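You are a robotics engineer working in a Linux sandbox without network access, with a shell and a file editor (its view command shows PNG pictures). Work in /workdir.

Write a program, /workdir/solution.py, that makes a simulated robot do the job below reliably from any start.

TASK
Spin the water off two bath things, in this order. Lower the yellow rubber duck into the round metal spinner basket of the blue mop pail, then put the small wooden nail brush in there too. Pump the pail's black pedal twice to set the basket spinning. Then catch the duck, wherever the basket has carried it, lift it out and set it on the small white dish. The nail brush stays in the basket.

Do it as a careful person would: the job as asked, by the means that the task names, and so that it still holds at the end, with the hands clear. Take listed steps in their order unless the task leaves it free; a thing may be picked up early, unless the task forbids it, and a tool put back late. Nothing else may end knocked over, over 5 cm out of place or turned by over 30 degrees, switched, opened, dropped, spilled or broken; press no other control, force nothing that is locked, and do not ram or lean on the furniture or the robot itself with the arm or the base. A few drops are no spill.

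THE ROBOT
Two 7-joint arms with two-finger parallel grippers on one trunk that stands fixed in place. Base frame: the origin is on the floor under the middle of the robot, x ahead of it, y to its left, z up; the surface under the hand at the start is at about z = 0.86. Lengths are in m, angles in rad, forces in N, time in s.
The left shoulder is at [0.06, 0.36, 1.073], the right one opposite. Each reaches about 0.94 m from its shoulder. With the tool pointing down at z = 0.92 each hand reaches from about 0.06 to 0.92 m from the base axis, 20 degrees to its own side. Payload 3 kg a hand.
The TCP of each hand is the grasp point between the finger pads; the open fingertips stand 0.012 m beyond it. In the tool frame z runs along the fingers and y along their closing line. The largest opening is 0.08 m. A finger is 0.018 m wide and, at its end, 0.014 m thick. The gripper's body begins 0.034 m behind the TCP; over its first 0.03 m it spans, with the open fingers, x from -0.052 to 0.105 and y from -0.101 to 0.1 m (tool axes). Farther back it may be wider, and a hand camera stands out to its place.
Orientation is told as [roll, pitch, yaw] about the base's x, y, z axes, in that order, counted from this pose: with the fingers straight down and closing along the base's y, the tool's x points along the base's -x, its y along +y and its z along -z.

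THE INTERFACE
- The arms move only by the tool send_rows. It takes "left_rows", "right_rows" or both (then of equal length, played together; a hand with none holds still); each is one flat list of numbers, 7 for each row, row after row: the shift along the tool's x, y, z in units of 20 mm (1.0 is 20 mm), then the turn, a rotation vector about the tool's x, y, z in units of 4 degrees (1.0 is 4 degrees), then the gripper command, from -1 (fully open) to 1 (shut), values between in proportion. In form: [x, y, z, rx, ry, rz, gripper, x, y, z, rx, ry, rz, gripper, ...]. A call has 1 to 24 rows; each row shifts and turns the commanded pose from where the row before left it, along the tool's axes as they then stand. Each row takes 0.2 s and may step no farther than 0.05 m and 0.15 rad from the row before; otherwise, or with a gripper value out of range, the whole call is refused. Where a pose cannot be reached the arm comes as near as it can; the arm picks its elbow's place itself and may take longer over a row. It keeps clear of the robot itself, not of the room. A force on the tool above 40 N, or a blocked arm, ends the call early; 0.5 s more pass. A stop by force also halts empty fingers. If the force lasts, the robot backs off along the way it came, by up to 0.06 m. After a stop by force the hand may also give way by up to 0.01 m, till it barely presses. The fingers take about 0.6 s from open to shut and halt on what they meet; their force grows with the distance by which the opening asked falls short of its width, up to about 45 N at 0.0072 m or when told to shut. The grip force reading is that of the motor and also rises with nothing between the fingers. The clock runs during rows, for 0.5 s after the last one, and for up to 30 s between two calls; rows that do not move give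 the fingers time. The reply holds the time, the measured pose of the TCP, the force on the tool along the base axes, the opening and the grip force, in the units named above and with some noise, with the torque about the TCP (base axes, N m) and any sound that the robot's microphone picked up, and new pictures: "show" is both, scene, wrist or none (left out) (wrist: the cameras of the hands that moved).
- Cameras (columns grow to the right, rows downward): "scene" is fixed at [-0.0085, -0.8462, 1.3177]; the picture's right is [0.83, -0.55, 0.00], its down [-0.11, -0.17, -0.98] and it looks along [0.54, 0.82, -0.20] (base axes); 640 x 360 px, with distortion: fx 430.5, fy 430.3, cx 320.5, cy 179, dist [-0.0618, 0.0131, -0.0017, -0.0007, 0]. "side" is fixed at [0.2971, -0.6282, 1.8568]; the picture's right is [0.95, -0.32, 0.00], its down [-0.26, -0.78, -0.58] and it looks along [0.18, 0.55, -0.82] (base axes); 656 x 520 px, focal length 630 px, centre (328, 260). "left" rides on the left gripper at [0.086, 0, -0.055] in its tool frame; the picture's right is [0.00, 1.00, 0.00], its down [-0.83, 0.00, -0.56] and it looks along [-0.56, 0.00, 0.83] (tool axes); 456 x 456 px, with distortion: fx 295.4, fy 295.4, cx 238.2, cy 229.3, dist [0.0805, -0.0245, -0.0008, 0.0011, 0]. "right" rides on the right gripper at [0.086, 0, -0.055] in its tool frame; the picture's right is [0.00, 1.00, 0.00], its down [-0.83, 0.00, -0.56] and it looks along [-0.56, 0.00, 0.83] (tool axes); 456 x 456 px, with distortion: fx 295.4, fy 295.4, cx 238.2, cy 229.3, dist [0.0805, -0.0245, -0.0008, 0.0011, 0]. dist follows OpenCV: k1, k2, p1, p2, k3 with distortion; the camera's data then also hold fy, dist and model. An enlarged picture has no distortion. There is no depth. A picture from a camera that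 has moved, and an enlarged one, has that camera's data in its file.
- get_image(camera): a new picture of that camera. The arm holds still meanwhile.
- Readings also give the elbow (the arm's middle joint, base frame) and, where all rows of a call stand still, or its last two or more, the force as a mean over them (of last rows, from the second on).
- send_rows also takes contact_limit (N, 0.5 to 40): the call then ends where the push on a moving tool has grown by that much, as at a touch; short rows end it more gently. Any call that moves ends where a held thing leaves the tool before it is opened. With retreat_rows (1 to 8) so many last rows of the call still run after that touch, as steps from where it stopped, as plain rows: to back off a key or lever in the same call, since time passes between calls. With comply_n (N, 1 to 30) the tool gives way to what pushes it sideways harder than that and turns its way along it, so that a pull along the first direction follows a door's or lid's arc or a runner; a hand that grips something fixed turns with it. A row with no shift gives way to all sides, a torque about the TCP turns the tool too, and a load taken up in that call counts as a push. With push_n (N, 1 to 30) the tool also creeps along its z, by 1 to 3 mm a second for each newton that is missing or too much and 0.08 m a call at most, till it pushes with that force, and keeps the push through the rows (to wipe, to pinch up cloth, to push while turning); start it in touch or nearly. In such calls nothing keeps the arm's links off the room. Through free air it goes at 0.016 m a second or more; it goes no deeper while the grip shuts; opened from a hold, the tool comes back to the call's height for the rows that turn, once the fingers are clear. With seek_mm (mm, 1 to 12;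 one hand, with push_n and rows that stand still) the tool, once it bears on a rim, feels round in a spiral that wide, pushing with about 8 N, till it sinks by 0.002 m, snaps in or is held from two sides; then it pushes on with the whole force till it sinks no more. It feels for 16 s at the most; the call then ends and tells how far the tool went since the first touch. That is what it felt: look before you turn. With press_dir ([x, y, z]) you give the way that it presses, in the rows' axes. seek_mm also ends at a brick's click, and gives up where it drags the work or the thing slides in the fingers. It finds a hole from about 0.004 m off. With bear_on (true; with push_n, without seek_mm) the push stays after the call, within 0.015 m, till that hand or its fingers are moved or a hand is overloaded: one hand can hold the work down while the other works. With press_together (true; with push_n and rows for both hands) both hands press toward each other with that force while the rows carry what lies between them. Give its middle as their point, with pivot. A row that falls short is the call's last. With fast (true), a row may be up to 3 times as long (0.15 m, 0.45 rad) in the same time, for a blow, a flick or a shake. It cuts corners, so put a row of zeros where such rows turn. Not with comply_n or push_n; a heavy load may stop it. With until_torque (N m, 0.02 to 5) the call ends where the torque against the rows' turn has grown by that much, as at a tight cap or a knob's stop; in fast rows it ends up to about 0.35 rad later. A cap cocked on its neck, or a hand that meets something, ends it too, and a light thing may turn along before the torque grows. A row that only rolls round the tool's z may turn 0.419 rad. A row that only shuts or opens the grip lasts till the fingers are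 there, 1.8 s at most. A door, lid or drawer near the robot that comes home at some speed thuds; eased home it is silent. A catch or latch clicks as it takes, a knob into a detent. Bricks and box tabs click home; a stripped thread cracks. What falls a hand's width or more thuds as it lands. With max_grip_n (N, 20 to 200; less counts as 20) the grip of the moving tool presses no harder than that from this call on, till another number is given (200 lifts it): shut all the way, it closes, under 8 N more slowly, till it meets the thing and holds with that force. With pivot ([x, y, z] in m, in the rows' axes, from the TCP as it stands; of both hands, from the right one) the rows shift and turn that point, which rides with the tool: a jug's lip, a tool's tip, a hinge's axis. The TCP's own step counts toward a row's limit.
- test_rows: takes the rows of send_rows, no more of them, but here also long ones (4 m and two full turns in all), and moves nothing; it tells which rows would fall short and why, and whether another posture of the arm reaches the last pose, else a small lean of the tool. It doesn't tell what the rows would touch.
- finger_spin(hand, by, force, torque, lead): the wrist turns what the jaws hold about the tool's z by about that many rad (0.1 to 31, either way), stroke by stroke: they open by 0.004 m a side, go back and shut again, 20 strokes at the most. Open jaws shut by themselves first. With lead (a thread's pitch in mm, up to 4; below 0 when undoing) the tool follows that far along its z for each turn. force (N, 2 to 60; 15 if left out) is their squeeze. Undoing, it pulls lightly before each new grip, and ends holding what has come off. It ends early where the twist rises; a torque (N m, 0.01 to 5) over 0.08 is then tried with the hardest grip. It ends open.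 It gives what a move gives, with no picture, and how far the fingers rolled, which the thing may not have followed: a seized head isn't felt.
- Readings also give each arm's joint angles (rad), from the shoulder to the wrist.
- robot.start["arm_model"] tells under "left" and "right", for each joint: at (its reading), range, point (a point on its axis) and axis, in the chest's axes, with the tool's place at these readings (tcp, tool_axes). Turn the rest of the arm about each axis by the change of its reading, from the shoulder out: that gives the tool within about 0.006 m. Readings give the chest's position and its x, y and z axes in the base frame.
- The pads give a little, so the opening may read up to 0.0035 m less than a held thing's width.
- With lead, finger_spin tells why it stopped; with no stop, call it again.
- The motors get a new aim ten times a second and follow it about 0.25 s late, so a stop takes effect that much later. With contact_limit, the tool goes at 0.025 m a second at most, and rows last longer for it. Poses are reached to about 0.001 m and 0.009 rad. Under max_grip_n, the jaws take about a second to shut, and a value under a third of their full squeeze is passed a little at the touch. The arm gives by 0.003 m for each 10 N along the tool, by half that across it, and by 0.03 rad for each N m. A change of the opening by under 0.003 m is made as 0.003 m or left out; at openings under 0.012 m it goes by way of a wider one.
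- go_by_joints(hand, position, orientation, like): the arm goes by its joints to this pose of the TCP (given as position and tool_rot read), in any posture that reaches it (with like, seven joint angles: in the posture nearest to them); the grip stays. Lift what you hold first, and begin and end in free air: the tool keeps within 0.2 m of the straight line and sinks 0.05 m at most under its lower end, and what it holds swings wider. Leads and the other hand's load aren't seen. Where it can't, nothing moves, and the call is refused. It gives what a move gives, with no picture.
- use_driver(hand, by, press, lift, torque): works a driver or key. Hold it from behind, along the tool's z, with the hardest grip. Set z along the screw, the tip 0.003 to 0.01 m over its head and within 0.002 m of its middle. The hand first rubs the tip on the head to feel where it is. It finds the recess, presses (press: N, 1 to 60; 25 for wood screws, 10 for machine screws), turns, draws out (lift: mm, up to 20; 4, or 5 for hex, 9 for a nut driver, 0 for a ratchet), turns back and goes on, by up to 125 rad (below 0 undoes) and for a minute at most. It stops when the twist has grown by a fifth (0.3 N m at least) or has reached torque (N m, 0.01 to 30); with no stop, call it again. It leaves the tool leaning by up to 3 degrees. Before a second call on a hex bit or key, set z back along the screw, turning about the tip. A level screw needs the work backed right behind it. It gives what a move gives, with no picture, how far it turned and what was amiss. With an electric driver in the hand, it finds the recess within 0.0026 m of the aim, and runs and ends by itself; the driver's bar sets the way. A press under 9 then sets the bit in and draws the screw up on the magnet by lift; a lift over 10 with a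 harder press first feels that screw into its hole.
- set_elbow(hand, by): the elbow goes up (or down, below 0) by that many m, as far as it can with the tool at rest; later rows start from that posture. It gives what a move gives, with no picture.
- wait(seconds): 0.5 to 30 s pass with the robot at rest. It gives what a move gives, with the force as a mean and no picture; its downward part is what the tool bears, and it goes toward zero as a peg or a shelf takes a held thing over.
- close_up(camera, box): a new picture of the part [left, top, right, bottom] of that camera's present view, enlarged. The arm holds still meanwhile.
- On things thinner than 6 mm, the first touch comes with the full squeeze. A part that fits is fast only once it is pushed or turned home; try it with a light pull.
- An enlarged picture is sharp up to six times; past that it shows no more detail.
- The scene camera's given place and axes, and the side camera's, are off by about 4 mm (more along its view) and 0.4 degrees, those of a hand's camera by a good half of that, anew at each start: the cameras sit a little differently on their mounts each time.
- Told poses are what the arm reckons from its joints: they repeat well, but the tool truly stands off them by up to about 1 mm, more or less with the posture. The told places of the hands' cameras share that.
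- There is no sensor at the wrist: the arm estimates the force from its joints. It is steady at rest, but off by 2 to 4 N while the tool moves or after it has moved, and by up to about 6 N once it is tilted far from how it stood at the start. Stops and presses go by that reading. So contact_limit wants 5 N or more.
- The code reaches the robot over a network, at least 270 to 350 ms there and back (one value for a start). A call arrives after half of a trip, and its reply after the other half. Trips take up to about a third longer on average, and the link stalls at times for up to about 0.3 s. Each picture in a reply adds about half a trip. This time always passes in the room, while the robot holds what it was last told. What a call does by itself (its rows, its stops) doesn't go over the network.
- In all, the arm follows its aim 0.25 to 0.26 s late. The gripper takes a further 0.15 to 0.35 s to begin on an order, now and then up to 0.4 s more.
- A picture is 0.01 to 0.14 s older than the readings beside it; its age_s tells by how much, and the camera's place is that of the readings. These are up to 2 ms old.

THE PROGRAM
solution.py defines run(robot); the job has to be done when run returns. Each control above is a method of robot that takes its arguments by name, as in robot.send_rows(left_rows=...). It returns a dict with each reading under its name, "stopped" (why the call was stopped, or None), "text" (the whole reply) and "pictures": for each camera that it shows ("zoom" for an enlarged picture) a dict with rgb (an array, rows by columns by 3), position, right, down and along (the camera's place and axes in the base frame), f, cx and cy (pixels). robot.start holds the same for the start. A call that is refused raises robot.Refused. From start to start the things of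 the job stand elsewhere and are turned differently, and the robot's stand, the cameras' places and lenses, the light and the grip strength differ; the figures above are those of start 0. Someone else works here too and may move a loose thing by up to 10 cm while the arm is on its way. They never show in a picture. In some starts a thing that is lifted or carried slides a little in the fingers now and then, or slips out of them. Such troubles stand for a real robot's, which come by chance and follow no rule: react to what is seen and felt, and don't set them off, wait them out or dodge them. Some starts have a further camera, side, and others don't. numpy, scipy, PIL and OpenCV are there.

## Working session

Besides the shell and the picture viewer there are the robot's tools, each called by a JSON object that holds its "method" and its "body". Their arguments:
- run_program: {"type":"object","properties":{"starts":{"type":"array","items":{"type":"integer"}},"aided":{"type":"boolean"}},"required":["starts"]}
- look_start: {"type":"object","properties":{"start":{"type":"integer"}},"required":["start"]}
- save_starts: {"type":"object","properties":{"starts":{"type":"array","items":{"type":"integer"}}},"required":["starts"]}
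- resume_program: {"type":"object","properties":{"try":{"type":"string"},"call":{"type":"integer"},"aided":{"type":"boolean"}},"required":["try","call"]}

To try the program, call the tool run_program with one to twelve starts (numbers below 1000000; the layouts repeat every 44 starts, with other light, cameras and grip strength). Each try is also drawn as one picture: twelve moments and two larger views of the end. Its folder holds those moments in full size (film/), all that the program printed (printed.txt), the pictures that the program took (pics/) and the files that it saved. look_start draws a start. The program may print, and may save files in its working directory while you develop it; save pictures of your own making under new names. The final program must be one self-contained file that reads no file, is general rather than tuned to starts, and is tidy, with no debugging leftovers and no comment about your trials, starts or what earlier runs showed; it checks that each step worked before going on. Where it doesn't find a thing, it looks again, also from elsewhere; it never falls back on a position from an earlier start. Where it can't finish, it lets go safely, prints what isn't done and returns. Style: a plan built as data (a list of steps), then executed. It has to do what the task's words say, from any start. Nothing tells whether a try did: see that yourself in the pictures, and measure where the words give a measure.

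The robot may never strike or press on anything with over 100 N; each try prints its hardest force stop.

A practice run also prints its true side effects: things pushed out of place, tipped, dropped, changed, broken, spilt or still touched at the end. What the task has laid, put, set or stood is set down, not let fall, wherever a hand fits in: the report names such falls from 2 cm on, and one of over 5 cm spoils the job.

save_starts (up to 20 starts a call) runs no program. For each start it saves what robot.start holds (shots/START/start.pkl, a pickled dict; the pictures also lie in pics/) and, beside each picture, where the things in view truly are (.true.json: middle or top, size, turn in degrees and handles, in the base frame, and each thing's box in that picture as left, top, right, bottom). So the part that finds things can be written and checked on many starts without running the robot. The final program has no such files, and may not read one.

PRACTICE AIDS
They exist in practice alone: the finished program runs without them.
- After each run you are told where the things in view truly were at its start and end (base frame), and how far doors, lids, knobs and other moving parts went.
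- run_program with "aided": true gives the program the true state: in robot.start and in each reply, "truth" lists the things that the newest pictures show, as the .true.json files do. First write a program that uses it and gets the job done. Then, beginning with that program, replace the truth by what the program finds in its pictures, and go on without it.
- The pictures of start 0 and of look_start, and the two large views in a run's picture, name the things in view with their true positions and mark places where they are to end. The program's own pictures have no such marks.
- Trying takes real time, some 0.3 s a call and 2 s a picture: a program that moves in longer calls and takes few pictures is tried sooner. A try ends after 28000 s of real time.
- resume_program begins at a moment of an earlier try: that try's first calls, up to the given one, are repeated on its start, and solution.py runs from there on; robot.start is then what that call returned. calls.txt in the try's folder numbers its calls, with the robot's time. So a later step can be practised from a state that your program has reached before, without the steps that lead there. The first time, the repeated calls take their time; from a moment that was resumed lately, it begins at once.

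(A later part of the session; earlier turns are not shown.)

```bash
cd /workdir; cat src/a_geometry.py src/e_arm.py; cat t16.py; cat dbg.py | head -120
```

```text
"""Spin the water off a rubber duck and a nail brush in the basket of a mop pail.

The job is the list PLAN at the end of this file. Things are found by fitting their outlines
to the pictures of the hand cameras, and every grip and set-down is picked from many
candidates by reach and free room. Lengths are in m and angles in rad; a pose is a 4 x 4
matrix in the base frame, and most helpers take whole stacks of poses.
"""
from contextlib import contextmanager
from dataclasses import dataclass
from functools import cached_property
from itertools import product
from typing import Callable

import cv2
import numpy as np
from scipy import ndimage
from scipy.optimize import least_squares
from scipy.spatial.distance import cdist
from scipy.spatial.transform import Rotation

AHEAD, LEFT, UP = np.eye(3)
FLAT = AHEAD + LEFT

COUNTER = 0.86
BASKET_FLOOR = COUNTER + 0.118
BASKET_RIM = COUNTER + 0.205
PAIL_RIM = COUNTER + 0.24
DISH_FLOOR = COUNTER + 0.004
TRAVEL_HEIGHT = PAIL_RIM + 0.09
LOW_CARRY = 0.045
BASKET_RADIUS = 0.098
PAIL_FOOT, PAIL_MOUTH, PAIL_RADIUS = 0.126, 0.133, 0.14
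PEDAL_PIVOT, PEDAL_TREAD = np.array([0.163, 0.0, 0.085]), np.array([0.088, 0.0, 0.007])
PEDAL_SLOPE, PEDAL_TRAVEL = np.radians([12, 42])
CAMERA_PLACE, CAMERA_SLANT = np.array([0.086, 0.0, -0.055]), np.radians(34)
WIDE_OPEN = 0.08


class Setback(Exception):
    """One attempt went wrong; the step looks again and repeats it."""


class Failure(Exception):
    """A step cannot be finished."""


# ---------------------------------------------------------------------------- geometry

def dot(a, b):
    return np.einsum("...i,...i", a, b)


def length(vectors):
    return np.sqrt(dot(vectors, vectors))


def unit(vectors):
    return vectors / np.maximum(length(vectors), 1e-9)[..., None]


def apart(a, b):
    """Distance between points as seen from above."""
    return length((a - b)[..., :2])


def at_height(points, height):
    return points * FLAT + UP * height


def bearing(vectors):
    return np.arctan2(vectors[..., 1], vectors[..., 0])


def wrap(angle):
    return (angle + np.pi) % (2 * np.pi) - np.pi


def ramp(value, zero, one):
    return np.clip((value - zero) / (one - zero), 0, 1)


def only(allowed):
    """A cost that rules out what isn't allowed."""
    return np.where(allowed, 0.0, np.inf)


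def around(count):
    return np.arange(count) * 2 * np.pi / count


def combinations(*options):
    """Every combination of the options, as one flat array for each of them."""
    return [grid.ravel() for grid in np.meshgrid(*options, indexing="ij")]


def ring(radius, height, count):
    angles = around(count)
    return np.c_[radius * np.cos(angles), radius * np.sin(angles), np.full(count, height)]


def shift(offsets):
    poses = np.tile(np.eye(4), np.shape(offsets)[:-1] + (1, 1))
    poses[..., :3, 3] = offsets
    return poses


def turn(axis, angle=1.0):
    vectors = np.asarray(axis) * np.asarray(angle)[..., None]
    poses = shift(np.zeros(vectors.shape))
    matrices = Rotation.from_rotvec(vectors.reshape(-1, 3)).as_matrix()
    poses[..., :3, :3] = matrices.reshape(vectors.shape + (3,))
    return poses


def origin(poses):
    return poses[..., :3, 3]


def axis(poses, index):
    return poses[..., :3, index]


def moved_to(poses, positions):
    return shift(positions - origin(poses)) @ poses


def placed(poses, points):
    """The points of a body, as they lie when the body has these poses."""
    return points @ np.swapaxes(poses[..., :3, :3], -1, -2) + poses[..., None, :3, 3]


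def tool_pose(heading, pitch=0.0, roll=0.0):
    """The hand with its camera toward heading; pitch swings the fingers back, roll aside."""
    return turn(UP, heading) @ turn(LEFT, pitch + np.pi) @ turn(AHEAD, roll)


def blob(centre, radii, box=(0, 0, 0), pitch=0.0):
    """Points on an ellipsoid or, given a box's half sizes, on that box rounded by it."""
    index = np.arange(300) + 0.5
    rise, swing = 1 - index / 150, index * np.pi * (3 - np.sqrt(5))
    width = np.sqrt(1 - rise ** 2)
    ball = np.c_[width * np.cos(swing), width * np.sin(swing), rise]
    return placed(shift(centre) @ turn(LEFT, pitch), ball * radii + np.sign(ball) * box)


def balls(start, end, radius, count):
    """A row of balls, each as x, y, z and radius."""
    return np.c_[np.linspace(start, end, count), np.full(count, radius)]


# -------------------------------------------------------------------------------- arms

# Balls that cover a finger and the hand, in the tool's frame.
FINGER = np.vstack([
    [0, 0.007, 0.004, 0.009], [0, 0.009, -0.009, 0.011], [0, 0.013, -0.023, 0.013],
    *(balls([x, 0.019, -0.01], [x, 0.026, -0.029], 0.005, 3) for x in (-0.01, 0.01))])
PALM = np.vstack([balls([x, -0.093, -0.042], [x, 0.093, -0.042], 0.008, 11) for x in (-0.01, 0.01)])
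HAND = np.vstack([
    PALM, *(balls([x, -0.088, -0.06], [x, 0.088, -0.06], 0.013, 7) for x in (-0.016, 0.016)),
    balls([0, -0.072, -0.09], [0, 0.072, -0.09], 0.028, 5),
    balls([0.05, 0, -0.075], [0.09, 0, -0.065], 0.022, 3),
    balls([-0.037, -0.012, -0.062], [-0.037, 0.012, -0.062], 0.018, 2),
    balls([0, 0, -0.135], [0, 0, -0.25], 0.05, 3)])
# Balls along the forearm: distance back from the wrist, offset toward the other arm, radius.
FOREARM = np.array([[0, 0, 0.068], [0, 0.07, 0.078], [0.07, 0.085, 0.073], [0.14, 0.07, 0.08],
                    [0.2, 0.02, 0.095], [0.28, 0, 0.1], [0.36, 0, 0.105]])
FINGERS_DOWN = np.diag([-1, 1, -1])


class Arm:
    """One arm: what it can reach, the room it takes, and its moves."""

    UPPER, FORE, ELBOW_OFFSET = 0.3266, 0.3928, np.radians(12.1)
    MAX_SPAN, MIN_RADIUS, MAX_TWIST = 0.705, 0.26, 2.62
    SWAY = 0.3      # how far the elbow strays to either side of its highest place

    def __init__(self, robot, side):
        self.robot, self.side = robot, side
        self.sign = 1 if side == "left" else -1
        start = robot.start
        shoulder = start["arm_model"][side]["point"][1]
        self.shoulder = start["chest position"] + np.dot(shoulder, start["chest axes"])
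        self.camera = Camera()
        self.read(start)
        self.opening = WIDE_OPEN

    def forearm(self, poses, sway=0.0):
        """Where the wrist is, the direction back along the forearm, and the wrist's hinge."""
        along = axis(poses, 2)
        hub = origin(poses) - 0.207 * along
        wrist = hub - 0.088 * unit((hub - self.shoulder) * FLAT)
        for _ in range(2):
            span, chord = length(wrist - self.shoulder)[..., None], unit(wrist - self.shoulder)
            cosine = (span ** 2 + self.FORE ** 2 - self.UPPER ** 2) / (2 * span * self.FORE)
            slope = np.arccos(np.clip(cosine, -1, 1)) + self.ELBOW_OFFSET
            level = unit(np.cross(chord, UP))
            across = level * np.cos(sway) + np.cross(chord, level) * np.sin(sway)
            back = np.cross(across, chord) * np.sin(slope) - chord * np.cos(slope)
            hinge = unit(np.cross(back, along))
            hinge *= np.where(dot(hinge, across) < 0, -1, 1)[..., None]
            wrist = hub - 0.088 * np.cross(hinge, along)
        return wrist, back, hinge

    def span(self, poses):
        return length(self.forearm(poses)[0] - self.shoulder)

    def twist(self, poses):
        """How far the last joint stands from the middle of its range."""
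        hinge = self.forearm(poses)[2]
        angle = np.arctan2(dot(hinge, axis(poses, 0)), -dot(hinge, axis(poses, 1)))
        return wrap(angle + self.sign * np.pi / 4)

    def strain(self, poses):
        """A cost for awkward poses; infinite for those out of reach."""
        span, twist = self.span(poses), abs(self.twist(poses))
        outward = unit((origin(poses) - self.shoulder) * FLAT)
        lean = axis(poses, 2) * FLAT
        other_lean = lean - outward * np.maximum(dot(lean, outward), 0)[..., None]
        cost = 0.6 * ramp(span, 0.67, self.MAX_SPAN) + 2 * ramp(span, 0.36, 0.25) + 0.05 * twist
        cost += length(lean) + 2 * dot(other_lean, other_lean)
        # With the wrist straight, the forearm may roll any way.
        cost += 2 * ramp(length(np.cross(self.forearm(poses)[1], axis(poses, 2))), 0.35, 0.1)
        swing = self.sign * bearing(outward)
        cost += only((span > 0.25) & (span < self.MAX_SPAN) & (twist < self.MAX_TWIST))
        cost += only((length(lean) < 0.66) & (length(other_lean) < 0.6))
        cost += only((swing > -1.2) & (swing < 1.7))
        return cost + only(apart(origin(poses), self.shoulder) > self.MIN_RADIUS)

    def eased(self, poses):
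        """The poses, with the fingers swung outward where the arm would else be too short."""
        hinge = np.cross(unit((origin(poses) - self.shoulder) * FLAT), UP)
        for _ in range(3):
            lean = np.clip((self.span(poses) - self.MAX_SPAN) / 0.2, 0, 0.4)
            poses = moved_to(turn(hinge, lean) @ poses, origin(poses))
        return poses

    def bulk(self, poses, openings):
        """Centres and radii of balls that cover the fingers, the hand and the forearm."""
        parts = [(placed(poses, HAND[:, :3]), HAND)]
        for side in (-1, 1):
            jaws = shift(side * axis(poses, 1) * openings[..., None] / 2) @ poses
            parts.append((placed(jaws, FINGER[:, :3] * [1, side, 1]), FINGER))
        for sway in (-self.SWAY, 0.0, self.SWAY):
            wrist, back, hinge = (vector[..., None, :] for vector in self.forearm(poses, sway))
            centres = wrist + back * FOREARM[:, :1] + self.sign * hinge * FOREARM[:, 1:2]
            parts.append((centres, FOREARM))
        return (np.concatenate([centres for centres, _ in parts], axis=-2),
                np.concatenate([part[:, -1] for _, part in parts]))

    def read(self, reply):
        self.reply = reply
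        self.pose = shift(np.array(reply[self.side + "_position"]))
        told = Rotation.from_euler("xyz", reply[self.side + "_tool_rot"])
        self.pose[:3, :3] = told.as_matrix() @ FINGERS_DOWN
        self.width = reply[self.side + "_grip_width"]

    @property
    def holding(self):
        force = self.reply[self.side + "_grip_force"]
        return self.opening == 0 and self.width > 0.025 and force > 6

    def view(self, overview=False):
        """The hand camera's picture from the last reply."""
        picture = self.reply.get("pictures", {}).get(self.side)
        if picture is None:
            picture = self.robot.get_image(camera=self.side)["pictures"][self.side]
        return self.camera.view(picture, self.width, overview)

    def follow(self, poses, speed=0.22, rest=0, **options):
        """Plays rows through the poses and rests for some rows; tells if the tool got there."""
        grip, rows, waypoints = 1 - 2 * self.opening / WIDE_OPEN, [], []
        here = self.pose
        for there in poses:
            spin = Rotation.from_matrix(here[:3, :3].T @ there[:3, :3]).as_rotvec()
            step = origin(there) - origin(here)
            count = int(max(length(step) / (0.2 * speed), length(spin) / 0.14) + 0.999) or 1
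            for _ in range(count):
                change = np.r_[step @ here[:3, :3] / 0.02, spin / np.radians(4)] / count
                rows.append([*change, grip])
                here = shift(step / count) @ here @ turn(spin / count)
                waypoints.append(here)
        rows += [[0] * 6 + [grip]] * rest
        waypoints += [here] * rest
        for first in range(0, len(rows), 24):
            last = min(first + 24, len(rows))
            call = {**options, self.side + "_rows": np.ravel(rows[first:last]).tolist()}
            if last < len(rows):
                call.pop("show", None)
            self.read(self.robot.send_rows(**call))
            miss = np.linalg.inv(self.pose) @ waypoints[last - 1]
            askew = Rotation.from_matrix(miss[:3, :3]).magnitude()
            if self.reply["stopped"] or length(origin(miss)) > 0.025 or askew > 0.15:
                return False
        return True

    def move(self, poses, **options):
        if not self.follow(poses, **options):
            raise Setback(self.reply["stopped"] or f"the {self.side} arm fell short")

    def set_fingers(self, opening, **options):
        self.opening = opening
        self.move([], rest=7 if opening == 0 else 5, **options)

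    def swung(self, pose, positions):
        """The pose taken to other positions, with the last joint left as it is."""
        angles = bearing(positions - self.shoulder) - bearing(origin(pose) - self.shoulder)
        return moved_to(turn(UP, angles) @ pose, positions)

    def route(self, start, goal):
        """Poses from the start to the goal that keep the last joint within its range."""
        def split(pose):
            hinge = np.cross(axis(pose, 2), UP)
            lean = unit(hinge) * np.arccos(np.clip(-pose[2, 2], -1, 1))
            heading = bearing(-axis(turn(-lean) @ pose, 0))
            twist = wrap(heading - bearing(origin(pose) - self.shoulder) + self.sign * np.pi / 4)
            return np.r_[origin(pose), lean, twist - self.sign * np.pi / 4]

        first, last = split(start), split(self.eased(goal))
        count = int(max(length((last - first)[:3]) / 0.04, length((last - first)[3:]) / 0.12)) + 1
        mix = np.linspace(first, last, count + 1)[1:]
        spokes = (mix[:, :3] - self.shoulder) * FLAT
        detour = unit(spokes) * np.maximum(self.MIN_RADIUS - length(spokes), 0)[:, None]
        tools = turn(mix[:, 3:6]) @ tool_pose(bearing(spokes) + mix[:, 6])
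        return self.eased(shift(mix[:, :3] + detour) @ tools)

    def travel(self, goal):
        self.move(self.route(self.pose, goal), rest=2)

    def raise_elbow(self):
        """Gives the arm the posture that its room is reckoned for."""
        self.read(self.robot.set_elbow(hand=self.side, by=0.3))

    @property
    def berth(self):
        """Where the hand waits while the other one works."""
        outward = self.sign * np.pi / 4
        spot = at_height(self.shoulder + 0.36 * axis(turn(UP, outward), 0), TRAVEL_HEIGHT + 0.06)
        return moved_to(tool_pose(outward), spot)

    def park(self):
        if length(origin(self.berth) - origin(self.pose)) > 0.01:
            self.travel(self.berth)
            self.untangle()
            self.raise_elbow()

    def untangle(self):
        """Rows can't bring back a shoulder or wrist that has flipped; a move by joints can."""
        swing, _, swivel, _, roll, bend, _ = self.reply[self.side + "_joint angles"]
        if abs(swing) > 2.6 or max(abs(swivel), abs(roll)) > 2 or bend < 0.1:
            angles = Rotation.from_matrix(self.berth[:3, :3] @ FINGERS_DOWN).as_euler("xyz")
            self.read(self.robot.go_by_joints(
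                hand=self.side, position=origin(self.berth).tolist(), orientation=angles.tolist(),
                like=list(self.robot.start[self.side + "_joint angles"])))


import sys,time,os,lib
from sol import *
class R:pass
def tpose(name,t):
    k={'pail':'basket'}.get(name,name);x=t[k]
    if name=='pail':return shift(np.array(x['top'])*FLAT+UP*COUNTER)
    if name=='pedal':return shift(np.array(t['basket']['top'])*FLAT+UP*COUNTER)@turn(UP,bearing(np.array(x['axis']))-np.pi/2)
    p=shift(np.array(x['centre'])*FLAT+UP*(COUNTER+SHAPES[name].rests[0][1]))@turn(UP,np.radians(x['yaw']))
    return p
def desc(c):
    a=c.arm;lean=np.arccos(min(1,-c.tool[2,2]))
    return f"{a.side[0]} c{c.cost:4.1f} lean{lean:4.2f} sp{a.span(c.tool):.2f} tw{a.twist(c.tool):4.1f}"
def setup(s):
    d,t=lib.load(s)
    r=R();r.start=d;job=Job(r);sc=job.scene
    for n in SHAPES:sc.note(n,tpose(n,t))
    c=sc.counter;c.inward=np.array(t['pedal']['axis'],float);c.edge=sc.spot('pail')@c.inward-0.14
    c.revise=lambda:None;dd=c.depth(c.cells);c.levels[:]=np.where((dd>0)&(dd<0.31),0,9);c.field=None;c.clean=c.levels==0
    return job,t
def carry(job,name,place):
    sc,pl=job.scene,job.planner;out=''
    for i in range(4):
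        t0=time.time()
        try:g,aside=pl.next_move(name,place)
        except Setback as e:return out+f' FAIL {e}'
        held=np.linalg.inv(g.tool)@g.thing
        st=pl.setting(g,name,0.054,place,aside)
        a=g.arm;a.pose=pl.above(g.tool,0.025);a.width=0.04;t1=time.time();legs=pl.haul(a,st.tool,name,held)
        def rows(l):
            l=np.array(l);return len(l)
        hs='legs '+'/'.join('%d%s'%(len(l),'H' if max(origin(np.array(l))[:,2])>1.1 else '') for l in legs)
        for l in legs:
            l=np.array(l)
            if origin(l)[:,2].max()>1.1:hs+=' '+' '.join('d%.2f r%.2f z%.2f'%(sc.counter.depth(origin(p)),apart(origin(p),sc.spot('pail')),origin(p)[2]) for p in (l[0],l[-1]) if not sc.in_pail(origin(p)))
        out+=' {%s %.1fs}'%(hs,time.time()-t1)
        skew=np.degrees(wrap(2*(bearing(axis(g.tool,0))-bearing(axis(sc.poses[name],0))))/2)
        out+=f' [{"aside " if aside else ""}{desc(g)} sk{skew:3.0f} > {desc(st)} {time.time()-t0:.1f}s]'
        th=st.thing;fl=sc.floor_under(SHAPES[name],origin(th))
        sc.note(name,shift(origin(th)*FLAT+UP*(fl+SHAPES[name].rests[0][1]))@turn(UP,bearing(axis(th,0))))
        if aside:pl.relays.append((name,place))
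        if not aside:
            if place=='pail':
                v=sc.spot('pail')-origin(th);lv,pc=hanging(SHAPES[name],held,BASKET_FLOOR)
                out+=f" r{apart(origin(th),sc.spot('pail')):.3f} f{np.degrees(wrap(bearing(axis(th,0))-bearing(v))):.0f} fall{origin(th)[2]-origin(sc.poses[name])[2]:.3f}"
            return out
    return out+' LOOP'
if __name__=='__main__':
  for s in [int(x) for x in sys.argv[1:]]:
    job,t=setup(s);sc=job.scene
    print(s,'duck ',carry(job,'duck','pail'))
    print(s,'brush',carry(job,'brush','pail'))
    if os.environ.get('SHORT'):continue
    try:print(s,'pedal',desc(job.planner.pedal_press()))
    except Setback as e:print(s,'pedal FAIL',e)
    c=shift(sc.spot('pail'));rot=c@turn(UP,s*1.7)@np.linalg.inv(c)
    for n in GRIPS:sc.poses[n]=rot@sc.poses[n]
    print(s,'out  ',carry(job,'duck','dish'),flush=True)


# ======== debug tail
import time as _time, functools as _ft
_T={'t':0.0,'truth':{},'calls':0}
_NAMES={'duck':('rubber duck','yaw'),'brush':('nail brush','yaw'),'dish':('tablet dish','yaw'),'pail':('mop spinner basket','top'),'pedal':('mop pail pedal','pivot'),'spin':('mop spinner basket','now')}
_print=print
def _log(*a):
    with open('log.txt','a') as f:_print(*a,file=f)
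def print(*a):
    _log(*a)
    if not a[0].startswith('done'):_print(*[x[:70] for x in a])
def _p(*a): _log('%6.1f #%d'%(_T['t'],_T['calls']),*a)
def _take(rep):
    if 't' in rep:_T['t']=rep['t']
    tr=rep.get('truth')
    if tr:
        tr=tr['things'] if isinstance(tr,dict) else tr
        for k,(n,f) in _NAMES.items():
            for x in tr:
                if x['name']==n and f in x:_T['truth'][k]=x
def _err(shape,pose):
    if pose is None:return 'none'
    name=[k for k,v in SHAPES.items() if v is shape][0]
    o=origin(pose);yaw=np.degrees(bearing(axis(pose,0)))
    s='%s (%.3f %.3f %.3f) yaw %.0f up %.2f'%(name,*o,yaw,pose[2,2])
    x=_T['truth'].get(name)
    if x:
        if name=='pedal':s+=' ERR yaw %.1f'%np.degrees(wrap(np.radians(yaw)-bearing(np.array(x['axis']))+np.pi/2))
        else:
            c=np.array(x['top' if name=='pail' else 'centre'])
            me=placed(pose,np.array([[0,0,0.0375 if name=='duck' else 0]]))[0]
            s+=' ERR %.1f %.1f'%tuple((me-c)[:2]*1e3)
            if name in GRIPS:
                m=360 if name=='duck' else 180
                s+=' %.1f yaw %.0f tilt %s'%((me-c)[2]*1e3,(yaw-x['yaw']+m/2)%m-m/2,x['tilt'])
    return s
def _wrap(cls,name,after):
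    f=getattr(cls,name)
    @_ft.wraps(f)
    def g(self,*a,**k):
        t0=_time.process_time();r=f(self,*a,**k);after(self,a,k,r,_time.process_time()-t0);return r
    setattr(cls,name,g)
def _desc(c):
    if c is None or c.arm is None:return 'None'
    a=c.arm
    return '%s c%.1f (%.3f %.3f %.3f) head %.0f lean %.2f span %.2f tw %.1f op %.3f'%(a.side,c.cost,*origin(c.tool),np.degrees(bearing(-axis(c.tool,0))),np.arccos(min(1,-c.tool[2,2])),a.span(c.tool),a.twist(c.tool),c.opening)
_wrap(Scene,'search',lambda s,a,k,r,dt:_p(' search %.2f'%r.score,_err(SHAPES[a[0]],r.pose),'%d views %.1fs'%(len(a[1]),dt)))
_wrap(Scene,'track',lambda s,a,k,r,dt:_p(' track %.2f'%r.score,_err(SHAPES[a[0]],r.pose)))
_wrap(Scene,'track_in_hand',lambda s,a,k,r,dt:_p(' in hand %.2f'%r.score,_err(SHAPES[a[0]],r.pose),'held',origin(np.linalg.inv(a[1])@r.pose).round(4)))
_wrap(Scene,'search_pedal',lambda s,a,k,r,dt:_p(' pedal %.2f'%r.score,_err(PEDAL,r.pose)))
_wrap(Scene,'note',lambda s,a,k,r,dt:_p('NOTE',_err(SHAPES[a[0]],a[1]),'score %.2f'%s.contrast(SHAPES[a[0]],a[1],[v for _,v in _T['job'].fresh[-2:]])[0],'edge %.0f %.3f'%(np.degrees(bearing(s.counter.inward)),s.counter.depth(s.spot('pail')))))
_wrap(Planner,'outlook',lambda s,a,k,r,dt:_p(' look',a[0].round(2),_desc(r)))
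_wrap(Planner,'next_move',lambda s,a,k,r,dt:_p('MOVE',a,_desc(r[0]),'aside',r[1] and r[1].side,'held',origin(r[0].held).round(3),'%.1fs'%dt))
_wrap(Planner,'pedal_press',lambda s,a,k,r,dt:_p('PRESS',_desc(r)))
_wrap(Job,'choose_setting',lambda s,a,k,r,dt:_p(' setting',_desc(r),'aside',s.onward and s.onward.side,'thing',(origin(r.thing)-s.scene.spot(a[0])).round(3)))
def _legs(s,a,k,r,dt):
    _p(' haul',' '.join('%d:d%.2f,r%.2f,z%.2f'%(len(l),s.scene.counter.depth(origin(l[-1])),apart(origin(l[-1]),s.scene.spot('pail')),origin(l[-1])[2]) for l in r),'%.1fs'%dt)
_wrap(Planner,'haul',_legs)
_wrap(Job,'lower',lambda s,a,k,r,dt:_p(' lower to %.3f left %.4f'%(a[1],origin(s.arm.pose)[2]-origin(a[0])[2]-a[1])))
_wrap(Planner,'transfer',lambda s,a,k,r,dt:_p('  transfer',a[:2],[x.side for x in a[2:]],'%.1f'%r[0],_desc(r[1]),'>',_desc(r[2])))
_wrap(Camera,'calibrate',lambda s,a,k,r,dt:_p('  mount',(origin(s.mount)*1e3).round(1),(Rotation.from_matrix(s.mount[:3,:3]).as_rotvec()*1e3).round(1),len(s.matches),sum(len(m[1]) for m in s.matches),'%.1fs'%dt) if s.matches else 0)
_wrap(Arm,'set_fingers',lambda s,a,k,r,dt:_p(' fingers',a,s.width,s.reply[s.side+'_grip_force']))
class _Robot:
    def __init__(s,r):s._r=r;s.start=r.start;s.Refused=r.Refused;_take(r.start)
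    def __getattr__(s,n):
        f=getattr(s._r,n)
        def g(**k):
            _T['calls']+=1;r=f(**k);_take(r)
            if r.get('stopped'):_p('  STOP',r['stopped'][:110])
            for l in r['text'].split('\n'):
                if l and not l.startswith(('taken','stops so','t:','left_','right_','chest','left joints allow','right joints allow','stopped')):_p('  TEXT',l[:200])
            return r
        return g
_follow=Arm.follow
def _f(self,poses,**k):
    r=_follow(self,poses,**k)
    if len(poses):
        e=np.linalg.inv(poses[-1])@self.pose;a=Rotation.from_matrix(e[:3,:3]).magnitude()
        if length(origin(e))>0.003 or a>0.02:_p('  off',self.side,((origin(self.pose)-origin(poses[-1]))*1e3).round(1),'%.3f'%a,'span %.3f tw %.2f'%(self.span(poses[-1]),self.twist(poses[-1])),self.reply[self.side+'_joint angles'],self.reply[self.side+'_contact_force'])
        w=self.forearm(self.pose)[0];sp=length(w-self.shoulder);ch=unit(w-self.shoulder);el=np.array(self.reply[self.side+'_elbow'])-self.shoulder
        ac=unit(np.cross(ch,UP));sw=np.degrees(np.arctan2(el@ac,el@np.cross(ac,ch)))
        if abs(sw)>35 or (origin(self.pose)[2]<1.12 and abs(sw)>18):_p('  swivel %.0f'%sw,self.side,self.reply[self.side+'_joint angles'],self.reply[self.side+'_contact_force'])
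    return r
Arm.follow=_f
_init=Job.__init__
def _i(self,robot):_T['job']=self;_init(self,robot)
Job.__init__=_i
_run=run
def run(robot):
    _run(_Robot(robot))
    _p('END cpu %.0f'%_time.process_time(),'spin',_T['truth'].get('spin',{}).get('now'))
_wrap(Planner,'nudge',lambda s,a,k,r,dt:_p('NUDGE',_desc(Choice(0,r[0],r[1])),'r %.3f'%apart(origin(r[1]),s.scene.spot('pail'))))
_wrap(Arm,'raise_elbow',lambda s,a,k,r,dt:_p('  elbow',s.side,s.reply[s.side+'_joint angles'],s.reply[s.side+'_elbow']))
```

```bash
cd /workdir; cat src/d_scene.py; cat ed.py
```

```text
# ------------------------------------------------------------------------------- scene

class Counter:
    """The counter's front edge, and how high the other things on it stand."""

    CELL = 0.01
    LEVELS = 9      # what stands higher than so many cells counts as high as the pail
    CORNER = np.array([-0.1, -1.15, COUNTER])

    def __init__(self):
        self.cells = self.CORNER + self.CELL * np.moveaxis(np.mgrid[:135, :230, :1], 0, -1)[:, :, 0]
        self.levels = np.full(self.cells.shape[:2], self.LEVELS)
        self.seen = np.zeros(self.levels.shape, bool)
        self.clean = self.seen.copy()   # seen bare from so near that small things show
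        self.own = self.seen.copy()     # where a thing of the job was seen
        self.inward, self.edge, self.field = AHEAD, 0.0, None

    def depth(self, points):
        """How far the points lie behind the front edge."""
        return points @ self.inward - self.edge

    def carve(self, view):
        """Nothing stands in the way of a ray that ends on bare counter."""
        bare = view.sample("bare", self.cells)
        self.seen |= np.isfinite(bare)
        self.clean |= (bare > 0.9) & (length(self.cells - view.eye) < 0.52)
        for level in reversed(range(self.LEVELS)):
            clear = view.sample("bare", self.cells + UP * level * self.CELL) > 0.9
            self.levels[clear & (self.levels > level)] = level
        self.revise()

    def clear(self, centre, radius):
        """Takes a thing of the job out of the map."""
        self.own |= apart(self.cells, centre) < radius
        self.field = None

    def revise(self):
        """The counter runs along the longest straight border of its bare top."""
        self.field = None
        top = ndimage.binary_opening(self.levels == 0, np.ones((7, 7)))
        border = self.cells[top & ndimage.binary_dilation(self.seen & (self.levels > 0))]
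        if len(border):
            inwards = ring(1.0, 0.0, 360)[abs(wrap(around(360))) < 1.2]
            lines = ((inwards @ border.T + 2) / self.CELL).astype(int)
            votes = [np.convolve(np.bincount(line), [1, 2, 1]).max() for line in lines]
            self.inward = inwards[np.argmax(votes)]
            depths = self.cells[self.seen | top] @ self.inward
            order = np.argsort(depths)
            first = np.argmin(np.cumsum(top[self.seen | top][order] - 0.18))
            self.edge = depths[order][first] - self.CELL

    def room(self, points):
        """Distance from the points to whatever else stands on the counter."""
        if self.field is None:
            tall = (PAIL_RIM - COUNTER) / self.CELL
            levels = np.where(self.levels < self.LEVELS, self.levels, tall)
            # What isn't bare and runs into the front edge is the drop beyond it, not a thing.
            depth = self.depth(self.cells)
            drop = ndimage.binary_propagation(depth < 0.04, mask=(levels > 0) & (depth < 0.11))
            levels[drop | (levels < 2) | self.own] = 0
            free = np.arange(36) >= levels[..., None]
            self.field = ndimage.distance_transform_edt(free) * self.CELL
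        index = np.moveaxis(points - self.CORNER, -1, 0) / self.CELL
        return ndimage.map_coordinates(self.field, index, order=1, mode="nearest") - self.CELL / 2

    def free_spots(self):
        """Places on bare counter with room for a thing."""
        roomy = ndimage.distance_transform_edt(self.clean | self.own) * self.CELL > 0.045
        spots = self.cells[::3, ::3][roomy[::3, ::3]]
        return spots[(self.depth(spots) > 0.07) & (self.depth(spots) < 0.25)]

    def lookouts(self, centre):
        """Places along the front of the counter, to both sides of the centre."""
        middle = centre * FLAT + (0.14 - self.depth(centre)) * self.inward + UP * COUNTER
        return middle + np.outer([-0.45, -0.25, 0.0, 0.25, 0.5, 0.7], np.cross(UP, self.inward))


class Scene:
    """Where the things of the job are, and how to find them in views."""

    SLACK_IN_HAND = (0.0015, 0.001, 0.0005, 0.03, 0.04, 0.15)
    SLACK_PROPPED = (0.01, 0.01, 0.004, 0.15, 0.15, 0.2)

    def __init__(self):
        self.counter = Counter()
        self.poses = {}

    def note(self, name, pose):
        if name == "pail":
            pose = moved_to(pose, at_height(origin(pose), COUNTER))
        self.poses[name] = pose
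        self.counter.clear(self.spot(name), SHAPES[name].radius + 0.02)

    @contextmanager
    def supposing(self, name, pose):
        before, self.poses[name] = self.poses[name], pose
        yield
        self.poses[name] = before

    def spot(self, name):
        return SHAPES[name].centre(self.poses[name])

    def in_pail(self, point):
        return apart(point, self.spot("pail")) < PAIL_MOUTH

    def credit(self, point):
        """The things of a job lie together; what looks like one of them far off counts for less."""
        nearest = min((apart(point, origin(pose)) for pose in self.poses.values()), default=0.0)
        return 1 - 0.5 * ramp(nearest, 0.5, 0.7)

    def floor_under(self, shape, point):
        if shape not in (DUCK, BRUSH):
            return COUNTER
        if self.in_pail(point):
            return BASKET_FLOOR
        on_dish = "dish" in self.poses and apart(point, self.spot("dish")) < 0.03
        return DISH_FLOOR if on_dish else COUNTER

    def behind_pail(self, eye, points):
        """Which points the pail or its basket hides from the eye."""
        if "pail" not in self.poses:
            return np.zeros((eye - points).shape[:-1], bool)
        centre, rays = self.spot("pail"), eye - points

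        def rising_to(height):
            rise = (height - points[..., 2:]) / np.maximum(rays[..., 2:], 1e-3)
            return points + rays * np.clip(rise, 0, 1)

        run = (rising_to(PAIL_RIM) - points) * FLAT
        share = np.clip(dot(centre - points, run) / (dot(run, run) + 1e-9), 0, 1)
        wall = PAIL_FOOT + (PAIL_RADIUS - PAIL_FOOT) * share + 0.003
        from_outside = apart(points + share[..., None] * run, centre) < wall
        by_basket = apart(rising_to(BASKET_RIM), centre) > BASKET_RADIUS - 0.003
        by_basket &= points[..., 2] < BASKET_RIM - 0.005
        from_inside = by_basket | (apart(points + run, centre) > PAIL_MOUTH - 0.003)
        return np.where(apart(points, centre) < PAIL_FOOT - 0.01, from_inside, from_outside)

    def outlines(self, shape, pose, views):
        """The unhidden pieces of a shape's outline, as view, colour, points and normals."""
        for view in views:
            eye = view.eye
            for colour, points, normals in shape.outline(pose, eye):
                hidden = self.behind_pail(eye, points) & (shape is not PAIL)
                for name in self.poses.keys() & {"duck", "brush"}:
                    if SHAPES[name] is not shape and apart(self.spot(name), origin(pose)) < 0.15:
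                        hidden |= SHAPES[name].hides(self.poses[name], eye, points)
                if not hidden.all():
                    yield view, colour, points[~hidden], normals[~hidden]

    def contrast(self, shape, pose, views, offsets=np.zeros((1, 3)), width=0.002):
        """How much more of its colour lies inside the outline than outside, for each offset."""
        total, count = np.zeros((2, len(offsets)))
        for view, colour, points, normals in self.outlines(shape, pose, views):
            across = normals * max(width, 2.5 * view.pixel_size(origin(pose)))
            points = points + offsets[:, None]
            drop = view.sample(colour, points - across) - view.sample(colour, points + across)
            total += np.nansum(drop, axis=1)
            count += np.isfinite(drop).sum(axis=1)
        return shape.weight * self.credit(origin(pose)) * total / (count + 10)

    def refine(self, shape, pose, views, slack=None, frame=None):
        """Draws the outline onto the nearest edges, within the slack in the frame's axes."""
        frame = shift(origin(pose)) if frame is None else frame
        pivot, axes, drift = origin(frame), frame[:3, :3], np.zeros(6)
        # A seventh unknown takes up how much light and blur swell or shrink the outline.
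        firmness = 1 / np.r_[slack or shape.slack, 0.002]
        for reach in (0.008, 0.006, 0.004, 0.003):
            rows, misses = [np.diag(firmness)], [-firmness * np.r_[drift, 0]]
            steps = np.linspace(-reach, reach, 17)
            for view, colour, points, normals in self.outlines(shape, pose, views):
                pixel = view.pixel_size(origin(pose))
                lines = points[:, None] + normals[:, None] * steps[:, None]
                across = normals[:, None] * max(1.2 * pixel, steps[1] - steps[0])
                drop = view.sample(colour, lines - across) - view.sample(colour, lines + across)
                seen = np.isfinite(drop).all(axis=1)
                drop, points, normals = np.maximum(drop[seen], 0), points[seen], normals[seen]
                votes = (drop * (1 - 0.5 * (steps / reach) ** 2)) ** 4 + 1e-12
                miss = votes @ steps / votes.sum(axis=1)
                doubt = np.hypot(1, 2.5 * miss / reach) * (0.002 + 2 * pixel)
                trust = ramp(drop.max(axis=1), 0.05, 0.3) / doubt
                moments = np.cross(points - pivot, normals)
                levers = np.c_[normals @ axes, moments @ axes, np.ones(len(miss))]
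                rows.append(levers * trust[:, None])
                misses.append(miss * trust)
            change = np.linalg.lstsq(np.vstack(rows), np.concatenate(misses), rcond=None)[0][:6]
            drift += change
            pose = shift(pivot + axes @ change[:3]) @ turn(axes @ change[3:]) @ shift(-pivot) @ pose
        return Fit(self.contrast(shape, pose, views)[0], pose)

    def slide(self, shape, pose, views):
        """The best of the poses that lie a few steps beside this one."""
        steps = np.arange(-5, 6) * shape.step
        offsets = np.c_[tuple(combinations(steps, steps, [0.0]))]
        scores = self.contrast(shape, pose, views, offsets, shape.step)
        return Fit(scores.max(), shift(offsets[scores.argmax()]) @ pose)

    def track(self, name, views):
        """Fits a resting thing close to where it was last seen."""
        return self.best_near(SHAPES[name], [self.poses[name]], views)

    def track_in_hand(self, name, tool, view):
        """Fits a held thing; that it has sunk or swung in the fingers has to fit clearly better."""
        shape, held = SHAPES[name], np.linalg.inv(tool) @ self.poses[name]
        trials = []
        for swing, sink in zip(*combinations(np.arange(-2, 3) * 0.22, [0, 0.005, 0.01])):
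            pose = tool @ turn(LEFT, swing) @ shift(sink * UP) @ held
            fit = self.refine(shape, pose, [view], self.SLACK_IN_HAND, tool)
            trials.append(Fit(fit.score * (0.65 if swing else 0.75 if sink else 1), fit.pose))
        return best_of(trials)

    def leads(self, shape, views, centre, radius, floor):
        """The places around the centre where a patch of the shape's colour has about its size."""
        cell = 0.005
        height, inner, outer = shape.core
        span = np.arange(-radius - shape.radius, radius + shape.radius, cell)
        x, y = np.meshgrid(span, span, indexing="ij")
        points = np.stack([x + centre[0], y + centre[1], np.full(x.shape, floor + height)], axis=-1)
        layers = np.array([view.sample(next(iter(shape.patches)), points) for view in views])
        possible = np.hypot(x, y) < radius
        if shape is not PAIL:
            layers[np.array([self.behind_pail(view.eye, points) for view in views])] = np.nan
            depth = self.counter.depth(points)
            possible &= (depth > -0.12) & (depth < 0.4)
            possible &= self.in_pail(points) == (floor == BASKET_FLOOR)
        colour = np.nansum(layers, axis=0) / (np.isfinite(layers).sum(axis=0) + 0.3)
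        size = int((shape.radius + 0.025) / cell)
        spread = np.hypot(*np.mgrid[-size:size + 1, -size:size + 1]) * cell
        core = (spread >= inner) & (spread <= outer)
        margin = (spread > shape.radius) & (spread <= size * cell)
        merit = cv2.filter2D(colour, -1, core / core.sum() - 0.8 * margin / margin.sum()) * possible
        peaks = (merit == ndimage.maximum_filter(merit, 11)) & (merit > 0.08)
        return list(points[peaks][np.argsort(-merit[peaks])[:3]])

    def match(self, shape, views, lead):
        """Tries each way for the shape to rest near the lead."""
        floor = self.floor_under(shape, lead)
        poses = [shape.resting(*rest, yaw, lead, floor)
                 for rest in shape.rests for yaw in around(shape.yaws)]
        return self.best_near(shape, poses, views)

    def examine(self, shape, views, lead):
        """The same, but a loose thing may be propped on something, if that fits clearly better."""
        resting = self.match(shape, views, lead)
        if shape not in (DUCK, BRUSH):
            return resting
        floor, middle = self.floor_under(shape, lead) + 0.004, shift(shape.middle)
        tips = middle @ turn(ring(1.0, 0.0, 4), 0.45) @ np.linalg.inv(middle)
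        poses = [shape.resting(*shape.rests[0], yaw, lead, floor) @ tip
                 for yaw in around(shape.yaws) for tip in tips]
        propped = self.best_near(shape, poses, views, self.SLACK_PROPPED)
        return propped if 0.8 * propped.score > resting.score else resting

    def best_near(self, shape, poses, views, slack=None):
        trials = [self.slide(shape, pose, views) for pose in poses]
        trials.sort(key=lambda fit: -fit.score)
        fit = best_of(self.refine(shape, fit.pose, views, slack) for fit in trials[:5])
        return Fit(fit.score, self.confined(shape, fit.pose))

    def confined(self, shape, pose):
        """The pose, moved in where its mirror image has drawn a fit into the basket's wall."""
        if shape not in (DUCK, BRUSH) or not self.in_pail(shape.centre(pose)):
            return pose
        spokes = (placed(pose, shape.body[:, :3]) - self.spot("pail")) * FLAT
        excess = length(spokes) + shape.body[:, 3] - BASKET_RADIUS
        return shift(-unit(spokes[excess.argmax()]) * max(excess.max(), 0)) @ pose

    def search(self, name, views, centre, radius):
        """The best fit of a thing around the centre, on the counter or in the basket."""
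        shape = SHAPES[name]
        leads = self.leads(shape, views, centre, radius, COUNTER)
        if shape in (DUCK, BRUSH) and apart(centre, self.spot("pail")) < radius + BASKET_RADIUS:
            leads += self.leads(shape, views, self.spot("pail"), BASKET_RADIUS - 0.02, BASKET_FLOOR)
        return best_of(self.match(shape, views, lead) for lead in leads)

    def search_pedal(self, views):
        """The best fit of the pedal, as a pose at the pail's foot that points along it."""
        poses = shift(self.spot("pail")) @ turn(UP, around(120))
        rough = max(poses, key=lambda pose: self.contrast(PEDAL, pose, views, width=0.006)[0])
        return self.refine(PEDAL, rough, views)


def sub(path, old, new):
    path='src/'+path+'.py' if '/' not in path and '.' not in path else path
    s=open(path).read()
    assert s.count(old)==1, (path, s.count(old), old)
    open(path,'w').write(s.replace(old,new))
def between(path, start, end, new):
    path='src/'+path+'.py'
    s=open(path).read()
    i=s.index(start);j=s.index(end,i+1) if end else len(s)
    open(path,'w').write(s[:i]+new+s[j:])
```

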